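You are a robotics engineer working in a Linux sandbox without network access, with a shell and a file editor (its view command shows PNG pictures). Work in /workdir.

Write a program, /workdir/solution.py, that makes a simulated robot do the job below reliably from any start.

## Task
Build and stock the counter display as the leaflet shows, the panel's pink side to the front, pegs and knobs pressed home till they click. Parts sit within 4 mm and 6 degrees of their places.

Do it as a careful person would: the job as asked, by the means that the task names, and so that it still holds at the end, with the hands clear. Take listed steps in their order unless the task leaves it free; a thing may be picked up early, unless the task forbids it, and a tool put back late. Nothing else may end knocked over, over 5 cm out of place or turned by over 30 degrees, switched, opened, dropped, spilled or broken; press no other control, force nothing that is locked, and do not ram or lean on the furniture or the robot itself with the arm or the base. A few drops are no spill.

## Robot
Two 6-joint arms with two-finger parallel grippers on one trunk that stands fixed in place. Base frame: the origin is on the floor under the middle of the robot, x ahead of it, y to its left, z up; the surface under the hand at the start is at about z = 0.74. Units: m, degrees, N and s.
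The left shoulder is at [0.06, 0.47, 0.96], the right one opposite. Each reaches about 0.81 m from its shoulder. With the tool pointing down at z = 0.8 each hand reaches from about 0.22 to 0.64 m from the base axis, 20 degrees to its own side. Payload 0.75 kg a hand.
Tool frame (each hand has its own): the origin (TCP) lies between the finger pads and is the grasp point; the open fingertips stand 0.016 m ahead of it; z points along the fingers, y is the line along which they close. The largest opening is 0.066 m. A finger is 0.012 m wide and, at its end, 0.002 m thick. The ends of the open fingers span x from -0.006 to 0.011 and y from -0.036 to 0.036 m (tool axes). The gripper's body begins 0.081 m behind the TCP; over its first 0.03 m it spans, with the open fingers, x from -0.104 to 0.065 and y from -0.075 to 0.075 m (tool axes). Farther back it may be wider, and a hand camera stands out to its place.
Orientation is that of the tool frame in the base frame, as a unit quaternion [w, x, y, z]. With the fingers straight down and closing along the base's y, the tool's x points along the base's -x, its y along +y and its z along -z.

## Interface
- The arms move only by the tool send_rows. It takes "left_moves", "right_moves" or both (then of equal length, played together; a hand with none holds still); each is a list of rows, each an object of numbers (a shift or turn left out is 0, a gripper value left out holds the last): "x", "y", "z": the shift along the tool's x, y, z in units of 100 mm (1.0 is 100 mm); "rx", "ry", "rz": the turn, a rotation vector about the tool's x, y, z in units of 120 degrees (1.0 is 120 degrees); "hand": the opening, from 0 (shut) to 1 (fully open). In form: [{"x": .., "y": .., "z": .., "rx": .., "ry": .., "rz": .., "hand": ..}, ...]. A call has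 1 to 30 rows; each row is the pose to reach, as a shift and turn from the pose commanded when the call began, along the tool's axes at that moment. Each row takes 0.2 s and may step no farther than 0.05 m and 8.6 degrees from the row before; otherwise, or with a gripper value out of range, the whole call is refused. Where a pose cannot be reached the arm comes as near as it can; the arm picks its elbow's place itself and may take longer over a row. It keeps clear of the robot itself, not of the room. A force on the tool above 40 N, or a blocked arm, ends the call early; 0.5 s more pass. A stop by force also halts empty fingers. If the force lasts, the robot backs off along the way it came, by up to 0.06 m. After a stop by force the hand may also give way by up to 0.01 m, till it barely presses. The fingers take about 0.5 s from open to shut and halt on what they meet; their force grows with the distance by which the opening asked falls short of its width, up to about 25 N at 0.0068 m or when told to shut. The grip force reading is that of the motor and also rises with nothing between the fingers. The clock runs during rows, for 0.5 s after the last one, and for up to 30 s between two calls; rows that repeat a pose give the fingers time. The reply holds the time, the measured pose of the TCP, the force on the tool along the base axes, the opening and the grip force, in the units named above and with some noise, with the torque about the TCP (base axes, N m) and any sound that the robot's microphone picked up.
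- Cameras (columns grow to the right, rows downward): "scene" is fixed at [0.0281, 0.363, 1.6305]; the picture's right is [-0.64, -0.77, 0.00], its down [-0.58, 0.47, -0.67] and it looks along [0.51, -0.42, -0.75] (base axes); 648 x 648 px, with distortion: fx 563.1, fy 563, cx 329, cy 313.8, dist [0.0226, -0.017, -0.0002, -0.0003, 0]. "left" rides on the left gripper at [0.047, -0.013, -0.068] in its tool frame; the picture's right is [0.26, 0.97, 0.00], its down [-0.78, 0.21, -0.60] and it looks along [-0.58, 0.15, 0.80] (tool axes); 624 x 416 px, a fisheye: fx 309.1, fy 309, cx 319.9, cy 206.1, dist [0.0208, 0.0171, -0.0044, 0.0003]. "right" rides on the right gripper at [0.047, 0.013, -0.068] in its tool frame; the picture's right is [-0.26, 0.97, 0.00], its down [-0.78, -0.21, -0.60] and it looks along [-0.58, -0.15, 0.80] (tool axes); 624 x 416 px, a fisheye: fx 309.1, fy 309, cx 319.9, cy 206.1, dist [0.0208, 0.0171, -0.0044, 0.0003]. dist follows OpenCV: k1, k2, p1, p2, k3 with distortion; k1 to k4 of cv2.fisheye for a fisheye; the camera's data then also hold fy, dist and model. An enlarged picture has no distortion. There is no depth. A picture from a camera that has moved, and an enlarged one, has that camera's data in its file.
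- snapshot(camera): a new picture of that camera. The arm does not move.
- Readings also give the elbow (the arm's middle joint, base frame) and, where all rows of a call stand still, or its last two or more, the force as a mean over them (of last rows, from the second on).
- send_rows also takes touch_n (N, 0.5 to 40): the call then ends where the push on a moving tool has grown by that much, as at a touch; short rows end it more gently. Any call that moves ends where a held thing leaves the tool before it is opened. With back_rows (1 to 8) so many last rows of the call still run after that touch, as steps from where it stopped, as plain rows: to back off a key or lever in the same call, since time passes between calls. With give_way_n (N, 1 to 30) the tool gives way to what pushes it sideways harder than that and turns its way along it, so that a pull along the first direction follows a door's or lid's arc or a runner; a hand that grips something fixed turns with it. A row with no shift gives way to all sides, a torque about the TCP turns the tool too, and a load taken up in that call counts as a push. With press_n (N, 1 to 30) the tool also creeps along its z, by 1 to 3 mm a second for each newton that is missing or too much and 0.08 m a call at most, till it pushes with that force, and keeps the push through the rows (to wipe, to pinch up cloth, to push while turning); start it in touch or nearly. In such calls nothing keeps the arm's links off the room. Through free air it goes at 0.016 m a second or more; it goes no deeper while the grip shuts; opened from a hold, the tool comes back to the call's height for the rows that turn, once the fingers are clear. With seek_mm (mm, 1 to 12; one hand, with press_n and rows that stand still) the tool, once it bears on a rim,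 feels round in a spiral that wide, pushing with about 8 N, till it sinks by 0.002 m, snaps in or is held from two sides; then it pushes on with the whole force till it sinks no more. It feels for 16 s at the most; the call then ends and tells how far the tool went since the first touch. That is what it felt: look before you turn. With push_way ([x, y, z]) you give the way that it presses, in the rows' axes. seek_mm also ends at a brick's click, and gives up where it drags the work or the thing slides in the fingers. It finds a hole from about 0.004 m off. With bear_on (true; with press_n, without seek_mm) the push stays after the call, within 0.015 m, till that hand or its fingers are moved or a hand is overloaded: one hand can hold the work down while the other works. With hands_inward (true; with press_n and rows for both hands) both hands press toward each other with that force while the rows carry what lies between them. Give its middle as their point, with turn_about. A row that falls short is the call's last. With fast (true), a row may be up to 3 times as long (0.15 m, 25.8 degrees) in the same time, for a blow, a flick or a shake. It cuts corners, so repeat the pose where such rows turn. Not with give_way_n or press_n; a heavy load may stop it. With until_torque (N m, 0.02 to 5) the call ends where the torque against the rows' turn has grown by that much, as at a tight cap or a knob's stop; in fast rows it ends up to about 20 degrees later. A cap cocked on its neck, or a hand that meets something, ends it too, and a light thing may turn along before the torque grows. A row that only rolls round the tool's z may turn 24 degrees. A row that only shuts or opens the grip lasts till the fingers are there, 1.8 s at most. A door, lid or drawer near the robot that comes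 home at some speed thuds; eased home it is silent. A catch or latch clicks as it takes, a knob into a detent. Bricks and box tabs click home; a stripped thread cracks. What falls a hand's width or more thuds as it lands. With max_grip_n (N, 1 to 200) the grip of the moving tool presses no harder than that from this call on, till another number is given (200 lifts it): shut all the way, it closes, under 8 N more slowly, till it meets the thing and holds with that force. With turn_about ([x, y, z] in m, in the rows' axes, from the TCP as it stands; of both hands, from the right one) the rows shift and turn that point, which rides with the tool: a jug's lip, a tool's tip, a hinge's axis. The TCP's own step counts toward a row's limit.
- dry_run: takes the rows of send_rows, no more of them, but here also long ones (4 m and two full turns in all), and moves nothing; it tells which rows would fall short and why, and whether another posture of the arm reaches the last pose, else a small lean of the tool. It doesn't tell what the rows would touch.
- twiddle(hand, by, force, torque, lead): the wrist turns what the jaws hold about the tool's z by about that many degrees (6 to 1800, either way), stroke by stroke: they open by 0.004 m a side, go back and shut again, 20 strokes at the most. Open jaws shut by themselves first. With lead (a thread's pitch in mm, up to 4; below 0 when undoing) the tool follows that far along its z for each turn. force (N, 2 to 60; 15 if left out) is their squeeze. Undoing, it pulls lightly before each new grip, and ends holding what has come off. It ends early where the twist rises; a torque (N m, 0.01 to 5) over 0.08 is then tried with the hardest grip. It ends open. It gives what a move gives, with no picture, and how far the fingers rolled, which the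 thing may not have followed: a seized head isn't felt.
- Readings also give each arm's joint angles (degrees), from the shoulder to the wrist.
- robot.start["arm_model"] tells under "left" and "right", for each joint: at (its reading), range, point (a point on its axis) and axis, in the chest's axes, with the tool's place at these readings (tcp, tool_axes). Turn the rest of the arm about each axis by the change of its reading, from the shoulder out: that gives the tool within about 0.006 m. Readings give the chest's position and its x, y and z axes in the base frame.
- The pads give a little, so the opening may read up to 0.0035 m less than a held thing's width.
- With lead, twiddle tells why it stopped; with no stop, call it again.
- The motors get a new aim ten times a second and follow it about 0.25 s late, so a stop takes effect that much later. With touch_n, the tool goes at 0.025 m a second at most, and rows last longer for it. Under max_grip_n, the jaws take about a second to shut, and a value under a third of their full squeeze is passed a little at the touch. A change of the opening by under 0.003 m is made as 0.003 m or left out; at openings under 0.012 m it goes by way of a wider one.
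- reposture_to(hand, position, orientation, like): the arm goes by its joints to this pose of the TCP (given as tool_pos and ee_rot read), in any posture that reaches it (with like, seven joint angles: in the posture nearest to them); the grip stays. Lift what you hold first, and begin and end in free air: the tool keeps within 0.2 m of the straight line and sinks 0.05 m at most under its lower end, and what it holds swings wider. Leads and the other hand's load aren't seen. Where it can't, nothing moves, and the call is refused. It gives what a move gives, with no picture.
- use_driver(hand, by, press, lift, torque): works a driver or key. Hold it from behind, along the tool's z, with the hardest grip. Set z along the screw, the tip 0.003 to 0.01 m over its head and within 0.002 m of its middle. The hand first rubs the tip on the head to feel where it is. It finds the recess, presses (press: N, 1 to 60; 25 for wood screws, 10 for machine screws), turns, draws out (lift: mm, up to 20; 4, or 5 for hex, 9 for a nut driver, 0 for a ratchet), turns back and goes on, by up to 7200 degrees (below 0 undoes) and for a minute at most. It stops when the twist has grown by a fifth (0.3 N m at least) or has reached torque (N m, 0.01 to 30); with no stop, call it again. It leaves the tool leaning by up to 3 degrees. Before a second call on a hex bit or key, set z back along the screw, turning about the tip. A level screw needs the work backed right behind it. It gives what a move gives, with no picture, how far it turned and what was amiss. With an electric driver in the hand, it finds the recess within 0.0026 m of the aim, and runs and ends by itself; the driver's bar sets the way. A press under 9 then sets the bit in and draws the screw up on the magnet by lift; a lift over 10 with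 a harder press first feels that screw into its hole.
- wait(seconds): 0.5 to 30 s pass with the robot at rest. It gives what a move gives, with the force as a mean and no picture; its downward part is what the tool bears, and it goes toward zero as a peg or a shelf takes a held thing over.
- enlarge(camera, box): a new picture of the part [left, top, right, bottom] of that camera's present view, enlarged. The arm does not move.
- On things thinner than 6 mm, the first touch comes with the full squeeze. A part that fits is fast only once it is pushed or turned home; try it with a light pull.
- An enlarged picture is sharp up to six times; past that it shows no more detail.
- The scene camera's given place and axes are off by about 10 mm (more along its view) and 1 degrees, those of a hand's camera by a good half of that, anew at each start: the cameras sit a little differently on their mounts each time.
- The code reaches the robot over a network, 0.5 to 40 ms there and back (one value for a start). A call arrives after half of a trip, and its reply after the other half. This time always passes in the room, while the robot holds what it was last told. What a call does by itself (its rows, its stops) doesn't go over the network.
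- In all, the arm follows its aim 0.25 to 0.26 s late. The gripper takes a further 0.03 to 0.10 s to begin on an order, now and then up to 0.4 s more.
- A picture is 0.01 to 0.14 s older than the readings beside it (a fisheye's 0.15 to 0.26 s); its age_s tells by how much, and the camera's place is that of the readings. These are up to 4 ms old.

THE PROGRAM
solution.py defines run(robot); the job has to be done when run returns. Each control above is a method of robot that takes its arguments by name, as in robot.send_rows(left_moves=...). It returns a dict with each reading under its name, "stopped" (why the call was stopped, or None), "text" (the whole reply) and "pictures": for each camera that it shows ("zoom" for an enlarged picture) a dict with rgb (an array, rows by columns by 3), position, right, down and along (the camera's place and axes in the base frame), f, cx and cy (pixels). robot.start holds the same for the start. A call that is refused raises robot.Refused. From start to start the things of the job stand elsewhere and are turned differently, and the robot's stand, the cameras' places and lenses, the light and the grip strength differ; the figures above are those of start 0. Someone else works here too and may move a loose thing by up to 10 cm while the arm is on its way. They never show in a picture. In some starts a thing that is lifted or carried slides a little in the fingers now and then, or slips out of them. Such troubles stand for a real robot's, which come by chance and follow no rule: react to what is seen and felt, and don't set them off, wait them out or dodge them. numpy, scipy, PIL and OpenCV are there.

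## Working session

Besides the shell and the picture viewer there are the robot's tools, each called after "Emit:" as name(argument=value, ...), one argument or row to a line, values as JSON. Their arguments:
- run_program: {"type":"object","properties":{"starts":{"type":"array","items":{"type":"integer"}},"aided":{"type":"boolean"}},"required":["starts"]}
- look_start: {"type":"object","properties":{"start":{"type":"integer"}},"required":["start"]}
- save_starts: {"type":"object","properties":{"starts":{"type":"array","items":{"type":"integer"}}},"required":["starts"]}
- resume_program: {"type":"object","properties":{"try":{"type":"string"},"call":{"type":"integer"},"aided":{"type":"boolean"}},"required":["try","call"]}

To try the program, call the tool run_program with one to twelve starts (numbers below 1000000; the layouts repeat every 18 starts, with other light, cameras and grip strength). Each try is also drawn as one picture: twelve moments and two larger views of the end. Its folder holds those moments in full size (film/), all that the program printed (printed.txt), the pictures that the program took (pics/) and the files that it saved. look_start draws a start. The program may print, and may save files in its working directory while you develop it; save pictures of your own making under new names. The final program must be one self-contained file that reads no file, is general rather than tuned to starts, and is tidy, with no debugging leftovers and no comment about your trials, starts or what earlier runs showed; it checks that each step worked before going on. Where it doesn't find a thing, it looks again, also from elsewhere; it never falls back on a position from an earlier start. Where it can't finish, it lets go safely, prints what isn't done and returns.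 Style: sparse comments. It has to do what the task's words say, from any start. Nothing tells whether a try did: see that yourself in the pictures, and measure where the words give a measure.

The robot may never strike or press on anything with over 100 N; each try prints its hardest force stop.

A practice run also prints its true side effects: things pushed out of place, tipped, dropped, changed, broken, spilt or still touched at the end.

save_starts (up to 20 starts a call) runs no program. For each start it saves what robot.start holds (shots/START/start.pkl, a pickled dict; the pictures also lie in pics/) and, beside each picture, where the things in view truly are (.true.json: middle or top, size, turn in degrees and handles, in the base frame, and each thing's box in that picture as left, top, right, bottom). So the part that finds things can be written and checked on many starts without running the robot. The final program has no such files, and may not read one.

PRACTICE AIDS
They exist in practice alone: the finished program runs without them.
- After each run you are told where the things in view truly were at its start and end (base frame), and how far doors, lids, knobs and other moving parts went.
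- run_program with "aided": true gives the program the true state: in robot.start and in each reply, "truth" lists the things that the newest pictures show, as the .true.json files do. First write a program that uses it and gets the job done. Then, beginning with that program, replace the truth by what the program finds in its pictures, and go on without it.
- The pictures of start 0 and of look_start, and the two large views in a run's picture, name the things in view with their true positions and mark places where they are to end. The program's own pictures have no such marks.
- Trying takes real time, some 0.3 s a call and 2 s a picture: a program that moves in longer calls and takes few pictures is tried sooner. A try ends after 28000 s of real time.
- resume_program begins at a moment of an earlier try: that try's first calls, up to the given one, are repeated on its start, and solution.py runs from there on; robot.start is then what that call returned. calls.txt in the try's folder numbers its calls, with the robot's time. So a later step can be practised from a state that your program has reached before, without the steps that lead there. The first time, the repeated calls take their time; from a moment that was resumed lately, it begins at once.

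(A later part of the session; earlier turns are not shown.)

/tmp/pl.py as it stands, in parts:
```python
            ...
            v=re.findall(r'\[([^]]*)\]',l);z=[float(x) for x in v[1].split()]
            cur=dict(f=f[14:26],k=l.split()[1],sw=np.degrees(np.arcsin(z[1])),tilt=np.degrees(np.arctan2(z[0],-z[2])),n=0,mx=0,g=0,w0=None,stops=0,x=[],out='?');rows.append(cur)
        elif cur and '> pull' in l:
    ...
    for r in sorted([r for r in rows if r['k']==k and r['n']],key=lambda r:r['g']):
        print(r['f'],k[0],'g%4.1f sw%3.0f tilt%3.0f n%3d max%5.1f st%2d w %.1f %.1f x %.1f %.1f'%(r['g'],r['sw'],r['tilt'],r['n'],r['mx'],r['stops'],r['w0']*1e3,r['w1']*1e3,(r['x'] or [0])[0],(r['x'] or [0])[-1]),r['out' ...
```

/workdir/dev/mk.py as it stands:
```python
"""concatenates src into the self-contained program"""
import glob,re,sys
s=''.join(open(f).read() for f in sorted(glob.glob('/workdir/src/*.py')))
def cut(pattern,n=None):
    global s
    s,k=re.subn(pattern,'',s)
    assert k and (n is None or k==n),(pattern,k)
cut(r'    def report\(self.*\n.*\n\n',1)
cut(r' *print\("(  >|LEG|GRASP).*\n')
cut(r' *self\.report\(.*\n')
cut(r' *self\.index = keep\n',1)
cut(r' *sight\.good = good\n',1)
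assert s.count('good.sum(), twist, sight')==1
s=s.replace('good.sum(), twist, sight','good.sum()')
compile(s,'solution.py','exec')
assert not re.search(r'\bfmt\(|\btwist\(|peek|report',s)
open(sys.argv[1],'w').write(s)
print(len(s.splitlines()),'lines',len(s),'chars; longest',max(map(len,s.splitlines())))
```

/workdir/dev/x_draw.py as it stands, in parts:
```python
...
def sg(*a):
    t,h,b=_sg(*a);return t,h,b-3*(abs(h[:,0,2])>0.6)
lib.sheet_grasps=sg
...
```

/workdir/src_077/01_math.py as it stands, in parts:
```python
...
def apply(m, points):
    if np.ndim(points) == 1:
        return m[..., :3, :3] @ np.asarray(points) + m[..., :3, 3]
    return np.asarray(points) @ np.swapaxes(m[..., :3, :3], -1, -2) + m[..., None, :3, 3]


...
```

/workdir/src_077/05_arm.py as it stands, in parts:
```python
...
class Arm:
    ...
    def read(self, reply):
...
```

```bash
cd /workdir; python3 /tmp/pl.py "07[89]" | grep " p " | sort; python3 /tmp/pl.py "080" | grep " p " | sort; grep -h "GRASP panel" -A8 runs/077_start10[67]/log.txt | grep "GRASP\|> at" | head; sed -n 1,60p dev/harness.py
```

```text
078_start104 p g25.9 sw 31 tilt 44 n  1 max  1.9 st 1 w 0.0 0.0 x 1.6 1.6 the panel is not where it was
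078_start106 p g25.6 sw 27 tilt 36 n  3 max  2.6 st 1 w 11.8 0.0 x -0.0 0.1 the panel is not where it was
078_start106 p g25.9 sw 31 tilt 37 n  2 max  1.9 st 1 w 10.6 0.0 x 0.4 2.1 the panel is not where it was
078_start108 p g14.3 sw 32 tilt 44 n  4 max  3.1 st 1 w 13.0 0.0 x -0.6 0.2 the panel is not where it was
078_start108 p g25.2 sw 32 tilt 44 n  3 max  2.6 st 1 w 12.8 0.0 x -0.4 0.4 the panel is not where it was
078_start112 p g25.8 sw 29 tilt 45 n  1 max  1.9 st 1 w 0.0 0.0 x 0.0 0.0 the panel is not where it was
078_start112 p g26.1 sw 27 tilt 44 n  2 max  1.9 st 1 w 6.0 0.0 x 1.2 1.2 the panel is not where it was
078_start115 p g25.7 sw 29 tilt 44 n  1 max  1.9 st 1 w 0.0 0.0 x 0.0 0.0 the panel is not where it was
078_start98/ p g25.7 sw 34 tilt 45 n  1 max  1.9 st 1 w 0.0 0.0 x 1.8 1.8 the panel is not where it was
078_start98/ p g25.9 sw 31 tilt 44 n  1 max  1.9 st 1 w 0.0 0.0 x 0.0 0.0 the panel is not where it was
079_start104 p g26.1 sw 31 tilt 44 n  1 max  1.9 st 1 w 0.0 0.0 x 0.0 0.0 the panel is not where it was
079_start106 p g33.4 sw 27 tilt 36 n 16 max  5.5 st 0 w 11.5 4.2 x 0.0 -6.9 
079_start108 p g21.0 sw 32 tilt 45 n  1 max  1.9 st 0 w 0.0 0.0 x 0.0 0.0 the panel is not where it was
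079_start115 p g33.7 sw 29 tilt 44 n 16 max  9.5 st 0 w 10.9 4.3 x -0.9 -9.3 
080_start103 p g33.5 sw 29 tilt 36 n  7 max  6.7 st 1 w 10.7 0.0 x -2.4 0.2 the panel is not where it was
080_start104 p g19.8 sw 32 tilt 36 n  3 max  3.1 st 1 w 12.4 0.0 x -0.0 -1.0 the panel is not where it was
080_start104 p g33.3 sw 34 tilt 37 n  9 max  4.8 st 1 w 11.2 0.0 x -0.9 -8.2 the panel is not where it was
080_start105 p g31.4 sw 32 tilt 36 n 14 max  5.1 st 0 w 12.2 4.1 x -0.8 -1.2 
080_start106 p g 9.0 sw 29 tilt 36 n  3 max  1.9 st 1 w 11.5 0.0 x -0.1 -1.0 the panel is not where it was
080_start106 p g33.6 sw 26 tilt 35 n 14 max 11.1 st 1 w 10.2 4.2 x -0.2 -14.0 
080_start107 p g32.7 sw 30 tilt 36 n 16 max  5.9 st 1 w 10.6 4.2 x -0.9 -8.7 
080_start108 p g10.6 sw 33 tilt 37 n 13 max  4.9 st 0 w 12.3 4.6 x -0.0 -10.9 
080_start111 p g33.4 sw 29 tilt 36 n 15 max  5.7 st 0 w 10.5 4.2 x -1.7 -8.8 
080_start112 p g26.0 sw 27 tilt 37 n  4 max  2.4 st 1 w 11.2 0.0 x -1.7 0.4 the panel is not where it was
080_start112 p g33.3 sw 25 tilt 36 n 14 max  4.2 st 0 w 11.0 4.3 x -1.1 -17.7 
080_start115 p g33.5 sw 29 tilt 37 n 12 max  2.0 st 0 w 11.2 4.3 x -1.7 -8.9 
080_start95/ p g34.1 sw 29 tilt 36 n 15 max  6.9 st 1 w 11.2 4.3 x -1.3 -13.1 
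GRASP panel left [-1.5 1.8 -9.0] z [0.51 0.48 -0.71] x [-0.81 0.01 -0.59] -9.34
GRASP panel left [-1.9 3.4 -8.6] z [0.50 0.52 -0.69] x [-0.81 -0.00 -0.59] -10.08
from lib import *
import lib,os,traceback
from log import Logged
def fmt(v,k=1): return '['+' '.join('%.*f'%(k,x) for x in np.ravel(v))+']'
def twist(t): return fmt(t[:3]/MM)+fmt(t[3:]/DEG)
lib.fmt=fmt;lib.twist=twist
def dev(cls):
    class Dev(cls):
        quiet=False
        def identify(s,*a,**k):
            s.quiet=True
            try: return cls.identify(s,*a,**k)
            finally: s.quiet=False
        def survey(s):
            s.kept=[]
            try: return cls.survey(s)
            finally:
                if not os.path.exists('sv.pkl'): pickle.dump((s.robot.start,[None,None]+s.kept),open('sv.pkl','wb'))
                s.kept=None
        def picture(s,camera,*a):
            p=cls.picture(s,camera,*a)
            if getattr(s,'kept',None) is not None and len(s.kept)<10: s.kept.append((camera.name,p,Shot(None,None,s.arms).stance))
            return p
        def find_all(s,shots):
            cls.find_all(s,shots)
            if any(b.lost for b in s.things): s.robot.note('missing:',[b.name for b in s.things if b.lost])
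        def send(s,arm,commands,hand=None,**o):
            import inspect
            q0,c0=arm.joints,arm.refine(arm.joints,arm.command);r=cls.send(s,arm,commands,hand,**o)
            with open('moves.pkl','ab') as f: pickle.dump((s.robot.n+s.robot.before,arm.side,[x.function for x in inspect.stack(0)[1:4]],q0,c0,np.array(commands),arm.joints,arm.weight(arm.joints),r,arm.load and arm.load.name,arm.drift,arm.stick),f)
            return r
        def study(s,shot,body,least=.5):
            if s.quiet: return cls.study(s,shot,body,least)
            before=inv(shot.camera.pose)@body.pose;got=[];old=lib.match
            def spy(*a):
                r=old(*a);got.append(r);return r
            lib.match=spy
            try: r=cls.study(s,shot,body,least)
            finally: lib.match=old
            n=s.robot.n+s.robot.before;os.makedirs('ov',exist_ok=True)
            if not hasattr(shot,'im'): shot.im=(np.clip(shot.view.rgb,0,1)[...,::-1]**.8*255).astype(np.uint8).copy();shot.name='ov/%04d_%03d_%s.jpg'%(n,len(os.listdir('ov')),shot.camera.name[0])
            if got and got[0]:
                sg=got[0][5];k=shot.view.focal[0]/sg.view.focal[0]
                for u,g in zip((sg.pixels+.5)*k-.5,sg.good):
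                    cv2.circle(shot.im,(int(round(u[0])),int(round(u[1]))),1,(0,255,0) if g>.4 else (0,0,255),-1)
                s.robot.note('   see',shot.name[3:-4],body.name,'%.2f %d'%r,twist(got[0][4]))
            else: s.robot.note('   see',shot.name[3:-4],body.name,'out of sight')
            cv2.imwrite(shot.name,shot.im,[cv2.IMWRITE_JPEG_QUALITY,92]);return r
    return Dev
def checkpoint(job,name):
    r=job.robot;job.robot=None;c=job.__class__;job.__class__=Finder
    for k,v in job.lenses.items():
        v.rgb=v.hsv=v.likeness=v.colour=None
    with open(name+'.pkl','wb') as f: pickle.dump((job,r.n+r.before),f)
    job.robot=r;job.__class__=c;r.note('CHECKPOINT',name,r.n+r.before)
def reshape(job):
    fresh={'base':base_shape,'panel':panel_shape,'header':header_shape,'post':post_shape,'peg':peg_shape,'knob':knob_shape if job.knobs[0].parent else ball_shape}
    for b in job.things:
        kind=b.name.split()[-1]
        ball=b.shape.roughness>.0007
```

```bash
cd /workdir; sed -i "s/cur=dict(f=f\[14:26\]/cur=dict(roll=v[2].split()[0]+' u'+v[0].split()[0],f=f[14:26]/; s/print(r\['f'\],k\[0\],/print(r['f'],k[0],r['roll'],/" /tmp/pl.py; python3 /tmp/pl.py "07[67]" | sort -k2,3 | cut -c1-110; python3 /tmp/pl.py "08[02]" | grep " p " | cut -c1-30 | awk '{print $3}' | sort | uniq -c; grep -n "def finger_beads" -A14 src/02_parts.py
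```

```text
076_start101 h -0.76 u-11.0 g23.2 sw 16 tilt 40 n 20 max  8.6 st 4 w 7.6 4.2 x -2.0 -3.5 
076_start96/ h -0.77 u-0.9 g33.3 sw 16 tilt 40 n 18 max  7.4 st 1 w 6.6 3.9 x -1.5 -3.4 
077_start111 h -0.77 u-10.7 g33.5 sw 14 tilt 40 n 15 max  5.5 st 0 w 5.9 3.8 x -2.7 -2.4 
076_start100 h 0.81 u-20.6 g21.4 sw 16 tilt 36 n 17 max  8.3 st 1 w 6.5 4.0 x -2.5 -3.4 
076_start102 h 0.81 u-20.6 g33.3 sw 14 tilt 36 n 18 max  8.3 st 1 w 5.4 3.8 x 0.2 -1.1 
076_start103 h 0.81 u-20.8 g33.4 sw 16 tilt 36 n 18 max  9.4 st 1 w 5.9 4.1 x -1.6 -4.8 
076_start92/ h 0.81 u-20.5 g26.7 sw 15 tilt 36 n 19 max 11.4 st 3 w 6.2 3.9 x -3.3 -4.8 
076_start93/ h 0.81 u-20.4 g33.6 sw 15 tilt 35 n  9 max  3.9 st 0 w 5.5 3.8 x -1.8 -1.8 
076_start94/ h 0.81 u-20.9 g31.3 sw 14 tilt 36 n 14 max  6.3 st 1 w 5.6 4.1 x -2.7 -2.8 
076_start95/ h 0.81 u-20.5 g33.4 sw 12 tilt 35 n 19 max 12.3 st 4 w 5.6 4.0 x -1.9 -3.4 
076_start95/ h 0.81 u-20.6 g33.2 sw 14 tilt 36 n  7 max  1.9 st 1 w 7.7 0.0 x 1.8 -1.7 the header is not where
076_start98/ h 0.81 u-20.8 g33.8 sw 19 tilt 36 n 19 max 11.7 st 0 w 6.8 3.9 x -3.1 -2.3 
077_start104 h 0.81 u-21.0 g33.6 sw 18 tilt 36 n 40 max 13.6 st 4 w 6.4 5.6 x -1.5 -3.5 the header did not com
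077_start105 h 0.81 u-21.2 g31.6 sw 19 tilt 36 n 17 max  7.4 st 0 w 7.5 3.8 x -1.6 -3.2 
077_start108 h 0.81 u-21.4 g33.6 sw 21 tilt 36 n 33 max 13.6 st 4 w 7.7 4.0 x -1.3 -2.6 
077_start109 h 0.81 u-20.5 g27.3 sw 14 tilt 35 n 12 max  4.4 st 0 w 5.4 3.9 x -2.1 -1.7 
077_start113 h 0.81 u-20.7 g21.2 sw 14 tilt 36 n 10 max  3.8 st 1 w 5.8 4.1 x -1.6 -1.4 
077_start114 h 0.81 u-20.7 g28.4 sw 15 tilt 35 n 23 max 13.6 st 5 w 5.9 4.0 x -3.1 -2.8 
076_start99/ h 0.85 u-10.7 g23.4 sw 17 tilt 32 n 15 max  5.0 st 0 w 6.8 4.0 x -1.5 -2.1 
077_start106 h 0.85 u-0.6 g33.8 sw 14 tilt 32 n 31 max 13.6 st10 w 5.8 3.8 x -1.3 -2.4 
077_start107 h 0.85 u-10.7 g32.6 sw 17 tilt 32 n 23 max 13.6 st 4 w 6.1 3.8 x -2.0 -4.5 
077_start110 h 0.85 u-10.6 g33.5 sw 15 tilt 32 n 15 max  5.1 st 0 w 5.4 3.7 x -2.5 -4.6 
077_start112 h 0.85 u-10.8 g33.6 sw 16 tilt 32 n 24 max 13.2 st 4 w 5.5 4.0 x -1.2 -2.5 
077_start114 p -0.78 u-7.4 g28.6 sw 30 tilt 39 n 15 max  7.5 st 0 w 10.8 4.4 x -0.1 -10.4 
077_start111 p -0.79 u-4.9 g33.6 sw 29 tilt 37 n 15 max  4.6 st 0 w 10.9 4.2 x -1.9 -5.4 
076_start100 p -0.81 u-1.9 g21.7 sw 31 tilt 36 n 13 max  8.1 st 0 w 12.3 4.5 x -1.8 -13.3 
076_start101 p -0.81 u-2.5 g23.7 sw 30 tilt 36 n 17 max  6.8 st 1 w 11.0 4.6 x -0.2 -7.0 
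076_start102 p -0.81 u-2.5 g33.6 sw 29 tilt 37 n  6 max  1.9 st 0 w 5.4 4.2 x 0.0 0.0 
076_start103 p -0.81 u-2.2 g33.5 sw 31 tilt 36 n 18 max  9.2 st 3 w 10.7 4.1 x -1.6 -8.4 
076_start92/ p -0.81 u-1.8 g26.4 sw 30 tilt 36 n 14 max  4.7 st 0 w 11.3 4.4 x -1.2 -18.4 
076_start93/ p -0.81 u-1.6 g33.5 sw 29 tilt 36 n 16 max  7.5 st 2 w 10.1 4.3 x -0.6 -4.7 
076_start94/ p -0.81 u-2.5 g31.6 sw 30 tilt 36 n 16 max  6.5 st 2 w 11.5 4.4 x -0.6 -17.0 
076_start95/ p -0.81 u-1.6 g33.3 sw 30 tilt 36 n 20 max 11.3 st 4 w 10.9 4.3 x -1.5 -15.7 
076_start96/ p -0.81 u-2.4 g33.6 sw 30 tilt 36 n 16 max  4.6 st 0 w 10.6 4.3 x -0.9 -17.4 
076_start98/ p -0.81 u-2.1 g33.5 sw 35 tilt 36 n 19 max 13.6 st 1 w 11.7 4.2 x -0.4 -21.5 
076_start99/ p -0.81 u-2.0 g23.5 sw 30 tilt 36 n 17 max  7.5 st 1 w 11.7 4.5 x -0.3 -13.5 
077_start104 p -0.81 u-2.5 g33.5 sw 33 tilt 36 n 24 max 13.6 st 7 w 11.2 4.0 x -0.9 -12.5 
077_start105 p -0.81 u-2.6 g31.5 sw 35 tilt 37 n 20 max 13.6 st 1 w 11.6 4.3 x -1.3 -15.5 
077_start106 p -0.81 u-1.5 g33.5 sw 29 tilt 36 n 15 max  6.2 st 0 w 10.9 4.2 x -1.2 -10.1 
077_start107 p -0.81 u-1.9 g32.5 sw 31 tilt 36 n 12 max  3.9 st 0 w 11.2 4.2 x -0.9 -10.3 
077_start108 p -0.81 u-2.9 g33.7 sw 36 tilt 36 n 15 max  5.3 st 0 w 12.1 4.4 x -1.0 -6.5 
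077_start109 p -0.81 u-2.6 g27.3 sw 31 tilt 36 n 14 max  4.7 st 0 w 10.8 4.5 x -0.4 -13.5 
077_start110 p -0.81 u-1.9 g33.6 sw 30 tilt 36 n 15 max  6.9 st 1 w 10.5 4.4 x -0.7 -0.3 
077_start112 p -0.81 u-2.4 g33.4 sw 29 tilt 37 n 17 max  5.9 st 1 w 10.7 4.3 x -1.5 -17.2 
077_start113 p -0.81 u-1.7 g21.7 sw 30 tilt 36 n 15 max  9.3 st 2 w 12.2 4.6 x -0.8 -1.3 
077_start115 p -0.81 u-1.9 g33.5 sw 32 tilt 36 n 19 max 13.6 st 7 w 12.1 0.0 x -1.1 -7.9 the panel is not wher
     30 0.81
102:def finger_beads():
103-    """Spheres that fill one finger, whose tip's inner face lies at y = 0."""
104-    beads = []
105-    for z in (15, 12, 8.5, 4, -1.5, -8, -16, -26, -38, -50, -64):
106-        left = np.interp(z, (-64, -52, -14, 16), (-22, -29, -11.8, -1.1))
107-        right = np.interp(z, (-64, -52, -35, 16), (22, 33, 21, 8.7))
108-        inner, outer = 0.094 * (16 - z), np.interp(z, (-64, -40, -8, 16), (28, 24, 12, 1.5))
109-        radius = (outer - inner) / 2
110-        count = int((right - left) / max(1.6 * radius, 3.5)) + 1
111-        beads += [(x, inner + radius, z, radius) for x in np.linspace(left + radius, right - radius, count)]
112-    return np.array(beads) * MM
113-
114-
115-def palm_beads(side):
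116-    """Spheres that fill the gripper's body, both cameras and the wrist."""
```

```bash
cd /workdir/dev; python3 - <<'EOF'
s=open('x_draw.py').read()
s=s.replace("return t,h,b-3*(abs(h[:,0,2])>0.6)","return t,h,b-3*(abs(h[:,0,2])>0.6)-(len(a[0])>2)*(3*(h[:,0,0]>0)+200*abs(apply(h,TIP)[:,0]))")
open('x_draw.py','w').write(s)
EOF
cp x_draw.py ../solution.py
```

```text
(no output)
```

Emit:
run_program(
  starts=[104,106,108,115,107,103],
)

```text
start 104: the program ran to its end; ended at 228 s after 141 calls; force stops 7, the hardest at 40 N; side effects: show panel on the floor; show sign on the floor; picture: runs/083_start104/film.png
truly, at the start (base frame, m): display base middle [0.579, -0.111, 0.757], turned -82.0 degrees; grooved post middle [0.555, 0.28, 0.854], turned -180.0 degrees; grooved post middle [0.555, 0.21, 0.854], turned -180.0 degrees; pink peg panel middle [0.746, 0.2, 0.81], turned -90.0 degrees; header sign middle [0.695, 0.2, 0.769], turned -90.0 degrees; red hair tie card middle [0.625, -0.442, 0.784], turned -90.0 degrees; yellow hair tie card middle [0.565, -0.358, 0.784], turned -90.0 degrees; blue hair tie card middle [0.625, -0.358, 0.784], turned -90.0 degrees; purple hair tie card middle [0.565, -0.442, 0.784], turned -90.0 degrees; black elastics tub middle [0.321, -0.28, 0.761], turned 92.0 degrees; orange elastics tub middle [0.714, -0.351, 0.761], turned -6.0 degrees; green elastics tub middle [0.338, 0.09, 0.761], turned 44.0 degrees; pink post knob middle [0.466, 0.296, 0.755], turned -70.0 degrees; pink post knob middle [0.589, 0.118, 0.752], turned 162.0 degrees; display peg middle [0.466, -0.331, 0.761], turned -90.0 degrees; display peg middle [0.466, -0.377, 0.761], turned -90.0 degrees
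truly, at the end (base frame, m): display base middle [0.579, -0.111, 0.757], turned -82.0 degrees; grooved post middle [0.555, 0.28, 0.854], turned -180.0 degrees; grooved post middle [0.555, 0.21, 0.854], turned -180.0 degrees; header sign middle [-0.035, 0.717, 0.122], turned 1.0 degrees; red hair tie card middle [0.625, -0.442, 0.784], turned -90.0 degrees; yellow hair tie card middle [0.565, -0.358, 0.784], turned -90.0 degrees; blue hair tie card middle [0.625, -0.358, 0.784], turned -90.0 degrees; purple hair tie card middle [0.565, -0.442, 0.784], turned -90.0 degrees; black elastics tub middle [0.321, -0.28, 0.761], turned 92.0 degrees; orange elastics tub middle [0.714, -0.351, 0.761], turned -6.0 degrees; green elastics tub middle [0.338, 0.09, 0.761], turned 44.0 degrees; pink post knob middle [0.466, 0.296, 0.755], turned -70.0 degrees; pink post knob middle [0.589, 0.118, 0.752], turned 162.0 degrees; display peg middle [0.466, -0.331, 0.761], turned -90.0 degrees; display peg middle [0.466, -0.377, 0.761], turned -90.0 degrees; display peg middle [0.466, -0.423, 0.761], turned -90.0 degrees
True

start 106: the program ran to its end; ended at 221 s after 133 calls; force stops 8, the hardest at 40 N; side effects: show panel on the floor; show sign on the floor; picture: runs/083_start106/film.png
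truly, at the start (base frame, m): display base middle [0.557, -0.015, 0.757], turned -89.0 degrees; grooved post middle [0.555, 0.33, 0.854], turned -180.0 degrees; grooved post middle [0.555, 0.26, 0.854], turned -180.0 degrees; pink peg panel middle [0.746, 0.25, 0.81], turned -90.0 degrees; header sign middle [0.695, 0.25, 0.769], turned -90.0 degrees; red hair tie card middle [0.625, -0.392, 0.784], turned -90.0 degrees; yellow hair tie card middle [0.565, -0.308, 0.784], turned -90.0 degrees; blue hair tie card middle [0.625, -0.308, 0.784], turned -90.0 degrees; purple hair tie card middle [0.565, -0.392, 0.784], turned -90.0 degrees; black elastics tub middle [0.428, 0.07, 0.761], turned -54.0 degrees; orange elastics tub middle [0.351, 0.0, 0.761], turned 4.0 degrees; green elastics tub middle [0.345, -0.297, 0.761], turned -43.0 degrees; pink post knob middle [0.446, 0.381, 0.752], turned -178.0 degrees; pink post knob middle [0.456, 0.18, 0.752], turned -132.0 degrees; display peg middle [0.466, -0.281, 0.761], turned -90.0 degrees; display peg middle [0.466, -0.327, 0.761], turned -90.0 degrees
truly, at the end (base frame, m): display base middle [0.557, -0.015, 0.757], turned -89.0 degrees; grooved post middle [0.555, 0.33, 0.854], turned -180.0 degrees; grooved post middle [0.555, 0.26, 0.854], turned -180.0 degrees; header sign middle [-0.053, 0.723, 0.064], turned -5.0 degrees; red hair tie card middle [0.625, -0.392, 0.784], turned -90.0 degrees; yellow hair tie card middle [0.565, -0.308, 0.784], turned -90.0 degrees; blue hair tie card middle [0.625, -0.308, 0.784], turned -90.0 degrees; purple hair tie card middle [0.565, -0.392, 0.784], turned -90.0 degrees; black elastics tub middle [0.428, 0.07, 0.761], turned -54.0 degrees; orange elastics tub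 middle [0.351, 0.0, 0.761], turned 4.0 degrees; green elastics tub middle [0.345, -0.297, 0.761], turned -43.0 degrees; pink post knob middle [0.446, 0.381, 0.752], turned -178.0 degrees; pink post knob middle [0.456, 0.18, 0.752], turned -132.0 degrees; display peg middle [0.466, -0.281, 0.761], turned -90.0 degrees; display peg middle [0.466, -0.327, 0.761], turned -90.0 degrees; display peg middle [0.466, -0.373, 0.761], turned -90.0 degrees
True

start 108: the program ran to its end; ended at 186 s after 103 calls; force stops 1, the hardest at 40 N; side effects: show panel on the floor; show sign on the floor; picture: runs/083_start108/film.png
truly, at the start (base frame, m): display base middle [0.605, -0.134, 0.757], turned -91.0 degrees; grooved post middle [0.555, 0.28, 0.854], turned -180.0 degrees; grooved post middle [0.555, 0.21, 0.854], turned -180.0 degrees; pink peg panel middle [0.746, 0.2, 0.81], turned -90.0 degrees; header sign middle [0.695, 0.2, 0.769], turned -90.0 degrees; red hair tie card middle [0.625, -0.442, 0.784], turned -90.0 degrees; yellow hair tie card middle [0.565, -0.358, 0.784], turned -90.0 degrees; blue hair tie card middle [0.625, -0.358, 0.784], turned -90.0 degrees; purple hair tie card middle [0.565, -0.442, 0.784], turned -90.0 degrees; black elastics tub middle [0.466, 0.053, 0.761], turned 86.0 degrees; orange elastics tub middle [0.322, -0.303, 0.761], turned 94.0 degrees; green elastics tub middle [0.43, -0.168, 0.761], turned 79.0 degrees; pink post knob middle [0.505, 0.294, 0.752], turned -87.0 degrees; pink post knob middle [0.532, 0.142, 0.754], turned 82.0 degrees; display peg middle [0.466, -0.331, 0.761], turned -90.0 degrees; display peg middle [0.466, -0.377, 0.761], turned -90.0 degrees
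truly, at the end (base frame, m): display base middle [0.605, -0.134, 0.757], turned -91.0 degrees; grooved post middle [0.555, 0.28, 0.854], turned -180.0 degrees; grooved post middle [0.555, 0.21, 0.854], turned -180.0 degrees; header sign middle [0.112, 0.742, 0.014], turned 1.0 degrees; red hair tie card middle [0.625, -0.442, 0.784], turned -90.0 degrees; yellow hair tie card middle [0.565, -0.358, 0.784], turned -90.0 degrees; blue hair tie card middle [0.625, -0.358, 0.784], turned -90.0 degrees; purple hair tie card middle [0.565, -0.442, 0.784], turned -90.0 degrees; black elastics tub middle [0.466, 0.053, 0.761], turned 86.0 degrees; orange elastics tub middle [0.322, -0.303, 0.761], turned 94.0 degrees; green elastics tub middle [0.43, -0.168, 0.761], turned 79.0 degrees; pink post knob middle [0.505, 0.294, 0.752], turned -88.0 degrees; pink post knob middle [0.532, 0.142, 0.754], turned 82.0 degrees; display peg middle [0.466, -0.331, 0.761], turned -90.0 degrees; display peg middle [0.466, -0.377, 0.761], turned -90.0 degrees; display peg middle [0.466, -0.423, 0.761], turned -90.0 degrees
True

start 115: the program ran to its end; ended at 277 s after 165 calls; force stops 7, the hardest at 40 N; side effects: show panel on the floor; show sign on the floor; picture: runs/083_start115/film.png
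truly, at the start (base frame, m): display base middle [0.593, -0.124, 0.757], turned -93.0 degrees; grooved post middle [0.555, 0.28, 0.854], turned -180.0 degrees; grooved post middle [0.555, 0.21, 0.854], turned -180.0 degrees; pink peg panel middle [0.746, 0.2, 0.81], turned -90.0 degrees; header sign middle [0.695, 0.2, 0.769], turned -90.0 degrees; red hair tie card middle [0.625, -0.442, 0.784], turned -90.0 degrees; yellow hair tie card middle [0.565, -0.358, 0.784], turned -90.0 degrees; blue hair tie card middle [0.625, -0.358, 0.784], turned -90.0 degrees; purple hair tie card middle [0.565, -0.442, 0.784], turned -90.0 degrees; black elastics tub middle [0.414, -0.186, 0.761], turned -135.0 degrees; orange elastics tub middle [0.426, -0.077, 0.761], turned 47.0 degrees; green elastics tub middle [0.57, 0.105, 0.761], turned 68.0 degrees; pink post knob middle [0.457, 0.252, 0.76], turned -91.0 degrees; pink post knob middle [0.457, 0.198, 0.76], turned -93.0 degrees; display peg middle [0.466, -0.331, 0.761], turned -90.0 degrees; display peg middle [0.466, -0.377, 0.761], turned -90.0 degrees
truly, at the end (base frame, m): display base middle [0.593, -0.124, 0.757], turned -93.0 degrees; grooved post middle [0.555, 0.28, 0.854], turned -180.0 degrees; grooved post middle [0.555, 0.21, 0.854], turned -180.0 degrees; header sign middle [-0.035, 0.716, 0.008], turned -4.0 degrees; red hair tie card middle [0.625, -0.442, 0.784], turned -90.0 degrees; yellow hair tie card middle [0.565, -0.358, 0.784], turned -90.0 degrees; blue hair tie card middle [0.625, -0.358, 0.784], turned -90.0 degrees; purple hair tie card middle [0.565, -0.442, 0.784], turned -90.0 degrees; black elastics tub middle [0.414, -0.186, 0.761], turned -135.0 degrees; orange elastics tub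 middle [0.426, -0.077, 0.761], turned 47.0 degrees; green elastics tub middle [0.57, 0.105, 0.761], turned 68.0 degrees; pink post knob middle [0.457, 0.252, 0.76], turned -91.0 degrees; pink post knob middle [0.457, 0.198, 0.76], turned -93.0 degrees; display peg middle [0.466, -0.331, 0.761], turned -90.0 degrees; display peg middle [0.466, -0.377, 0.761], turned -90.0 degrees; display peg middle [0.466, -0.423, 0.761], turned -90.0 degrees
True

start 107: the program ran to its end; ended at 221 s after 134 calls; force stops 6, the hardest at 40 N; side effects: show panel on the floor; show sign on the floor; picture: runs/083_start107/film.png
truly, at the start (base frame, m): display base middle [0.581, -0.085, 0.757], turned -90.0 degrees; grooved post middle [0.555, 0.28, 0.854], turned -180.0 degrees; grooved post middle [0.555, 0.21, 0.854], turned -180.0 degrees; pink peg panel middle [0.746, 0.2, 0.81], turned -90.0 degrees; header sign middle [0.695, 0.2, 0.769], turned -90.0 degrees; red hair tie card middle [0.625, -0.442, 0.784], turned -90.0 degrees; yellow hair tie card middle [0.565, -0.358, 0.784], turned -90.0 degrees; blue hair tie card middle [0.625, -0.358, 0.784], turned -90.0 degrees; purple hair tie card middle [0.565, -0.442, 0.784], turned -90.0 degrees; black elastics tub middle [0.723, -0.232, 0.761], turned -128.0 degrees; orange elastics tub middle [0.36, -0.066, 0.761], turned -84.0 degrees; green elastics tub middle [0.376, 0.312, 0.761], turned 134.0 degrees; pink post knob middle [0.46, 0.248, 0.76], turned -90.0 degrees; pink post knob middle [0.444, 0.078, 0.752], turned 52.0 degrees; display peg middle [0.466, -0.331, 0.761], turned -90.0 degrees; display peg middle [0.466, -0.377, 0.761], turned -90.0 degrees
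truly, at the end (base frame, m): display base middle [0.581, -0.085, 0.757], turned -90.0 degrees; grooved post middle [0.555, 0.28, 0.854], turned -180.0 degrees; grooved post middle [0.555, 0.21, 0.854], turned -180.0 degrees; header sign middle [-0.025, 0.717, 0.137], turned 5.0 degrees; red hair tie card middle [0.625, -0.442, 0.784], turned -90.0 degrees; yellow hair tie card middle [0.565, -0.358, 0.784], turned -90.0 degrees; blue hair tie card middle [0.625, -0.358, 0.784], turned -90.0 degrees; purple hair tie card middle [0.565, -0.442, 0.784], turned -90.0 degrees; black elastics tub middle [0.723, -0.232, 0.761], turned -128.0 degrees; orange elastics tub middle [0.36, -0.066, 0.761], turned -84.0 degrees; green elastics tub middle [0.376, 0.312, 0.761], turned 134.0 degrees; pink post knob middle [0.46, 0.248, 0.76], turned -90.0 degrees; pink post knob middle [0.444, 0.078, 0.752], turned 52.0 degrees; display peg middle [0.466, -0.331, 0.761], turned -90.0 degrees; display peg middle [0.466, -0.377, 0.761], turned -90.0 degrees; display peg middle [0.466, -0.423, 0.761], turned -90.0 degrees
True

start 103: the program ran to its end; ended at 223 s after 129 calls; force stops 7, the hardest at 40 N; side effects: show panel on the floor; show sign on the floor; picture: runs/083_start103/film.png
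truly, at the start (base frame, m): display base middle [0.547, -0.081, 0.757], turned -74.0 degrees; grooved post middle [0.555, 0.28, 0.854], turned -180.0 degrees; grooved post middle [0.555, 0.21, 0.854], turned -180.0 degrees; pink peg panel middle [0.746, 0.2, 0.81], turned -90.0 degrees; header sign middle [0.695, 0.2, 0.769], turned -90.0 degrees; red hair tie card middle [0.625, -0.442, 0.784], turned -90.0 degrees; yellow hair tie card middle [0.565, -0.358, 0.784], turned -90.0 degrees; blue hair tie card middle [0.625, -0.358, 0.784], turned -90.0 degrees; purple hair tie card middle [0.565, -0.442, 0.784], turned -90.0 degrees; black elastics tub middle [0.348, -0.373, 0.761], turned 83.0 degrees; orange elastics tub middle [0.344, -0.209, 0.761], turned -3.0 degrees; green elastics tub middle [0.358, -0.065, 0.761], turned -90.0 degrees; pink post knob middle [0.378, 0.301, 0.752], turned -71.0 degrees; pink post knob middle [0.443, 0.202, 0.76], turned 103.0 degrees; display peg middle [0.466, -0.331, 0.761], turned -90.0 degrees; display peg middle [0.466, -0.377, 0.761], turned -90.0 degrees
truly, at the end (base frame, m): display base middle [0.547, -0.081, 0.757], turned -74.0 degrees; grooved post middle [0.555, 0.28, 0.854], turned -180.0 degrees; grooved post middle [0.555, 0.21, 0.854], turned -180.0 degrees; header sign middle [-0.102, 0.731, 0.138], turned 128.0 degrees; red hair tie card middle [0.625, -0.442, 0.784], turned -90.0 degrees; yellow hair tie card middle [0.565, -0.358, 0.784], turned -90.0 degrees; blue hair tie card middle [0.625, -0.358, 0.784], turned -90.0 degrees; purple hair tie card middle [0.565, -0.442, 0.784], turned -90.0 degrees; black elastics tub middle [0.348, -0.373, 0.761], turned 83.0 degrees; orange elastics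 tub middle [0.344, -0.209, 0.761], turned -3.0 degrees; green elastics tub middle [0.358, -0.065, 0.761], turned -90.0 degrees; pink post knob middle [0.443, 0.202, 0.76], turned 103.0 degrees; display peg middle [0.466, -0.331, 0.761], turned -90.0 degrees; display peg middle [0.466, -0.377, 0.761], turned -90.0 degrees; display peg middle [0.466, -0.423, 0.761], turned -90.0 degrees; display peg middle [0.466, -0.469, 0.761], turned -90.0 degrees
True
```

```bash
cd /workdir; python3 /tmp/pl.py "083" | sort -k2,2 -k1,1| cut -c1-120; grep -h "^the \|tipped" runs/083*/log.txt | cut -c1-60 | sort | uniq -c
```

```text
083_start103 h -0.81 u-10.8 g33.7 sw 17 tilt 36 n 33 max 13.6 st 6 w 6.3 4.1 x -2.7 -4.0 
083_start104 h -0.81 u-11.0 g33.7 sw 20 tilt 36 n 41 max 13.6 st 4 w 7.2 4.0 x -2.7 -2.8 
083_start106 h -0.81 u-10.7 g33.7 sw 14 tilt 36 n 29 max 13.6 st 6 w 6.4 3.8 x -1.3 -4.4 
083_start107 h -0.81 u-11.1 g32.5 sw 18 tilt 36 n 31 max 13.6 st 6 w 6.4 3.8 x -2.1 -4.3 
083_start108 h -0.81 u-21.2 g33.3 sw 20 tilt 36 n 20 max  9.7 st 1 w 7.3 4.0 x -1.9 -3.5 
083_start115 h -0.81 u-10.8 g33.3 sw 17 tilt 36 n 15 max  4.7 st 0 w 6.8 4.0 x -2.4 -3.9 
083_start103 p -0.81 u-1.8 g33.5 sw 28 tilt 35 n 17 max  6.8 st 1 w 11.1 4.4 x -1.7 -6.3 
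083_start104 p -0.81 u-2.3 g33.6 sw 31 tilt 35 n 17 max  7.1 st 3 w 11.6 4.0 x -0.4 -9.3 
083_start106 p -0.81 u-1.9 g33.7 sw 26 tilt 35 n 18 max  8.5 st 2 w 10.2 4.2 x -1.8 -3.5 
083_start107 p -0.81 u-2.0 g32.4 sw 29 tilt 35 n 13 max  6.8 st 0 w 13.4 4.2 x -1.3 -13.6 
083_start108 p -0.81 u-3.2 g33.3 sw 34 tilt 35 n 15 max  5.7 st 0 w 12.5 4.2 x -0.8 -7.9 
083_start115 p -0.81 u-1.9 g33.3 sw 29 tilt 35 n 13 max  8.7 st 4 w 11.2 0.0 x -1.6 -11.6 the panel is not where it was
083_start115 p -0.81 u-1.9 g33.5 sw 29 tilt 35 n 20 max 13.6 st 4 w 11.2 4.3 x -0.1 -8.6 
      1   > tipped 5.557150519940767
      1   > tipped 5.560202987739256
      1   > tipped 5.593380602274621
      1   > tipped 5.6284796267107655
      1   > tipped 6.102982068955199
      1   > tipped 6.164631713772948
      7 the panel is not where it was
```

```bash
cd /workdir; cp -r src src_084; cp solution_dev.py solution.py; cat solution.py; cd dev; ../py mk.py /workdir/final_new.py; ../py lint.py /workdir/final_new.py; wc /workdir/final_new.py
```

```text
import sys; sys.path.insert(0,'/workdir/dev')
from harness import *
def run(robot):
    w=begin(robot,Builder);lib.TRIES=6
    print(steps(w,w.steps()))
2925 lines 148806 chars; longest 120
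unknown attrs [('Refused', 1071), ('Refused', 2892), ('Refused', 2903), ('Refused', 2909), ('enlarge', 1219), ('equations', 167), ('reposture_to', 1069), ('send_rows', 1036), ('snapshot', 1219), ('start', 921), ('start', 1207), ('stop', 645)]
never read ['run']
unused globals ['run']
long []
  2925  18089 148806 /workdir/final_new.py
```

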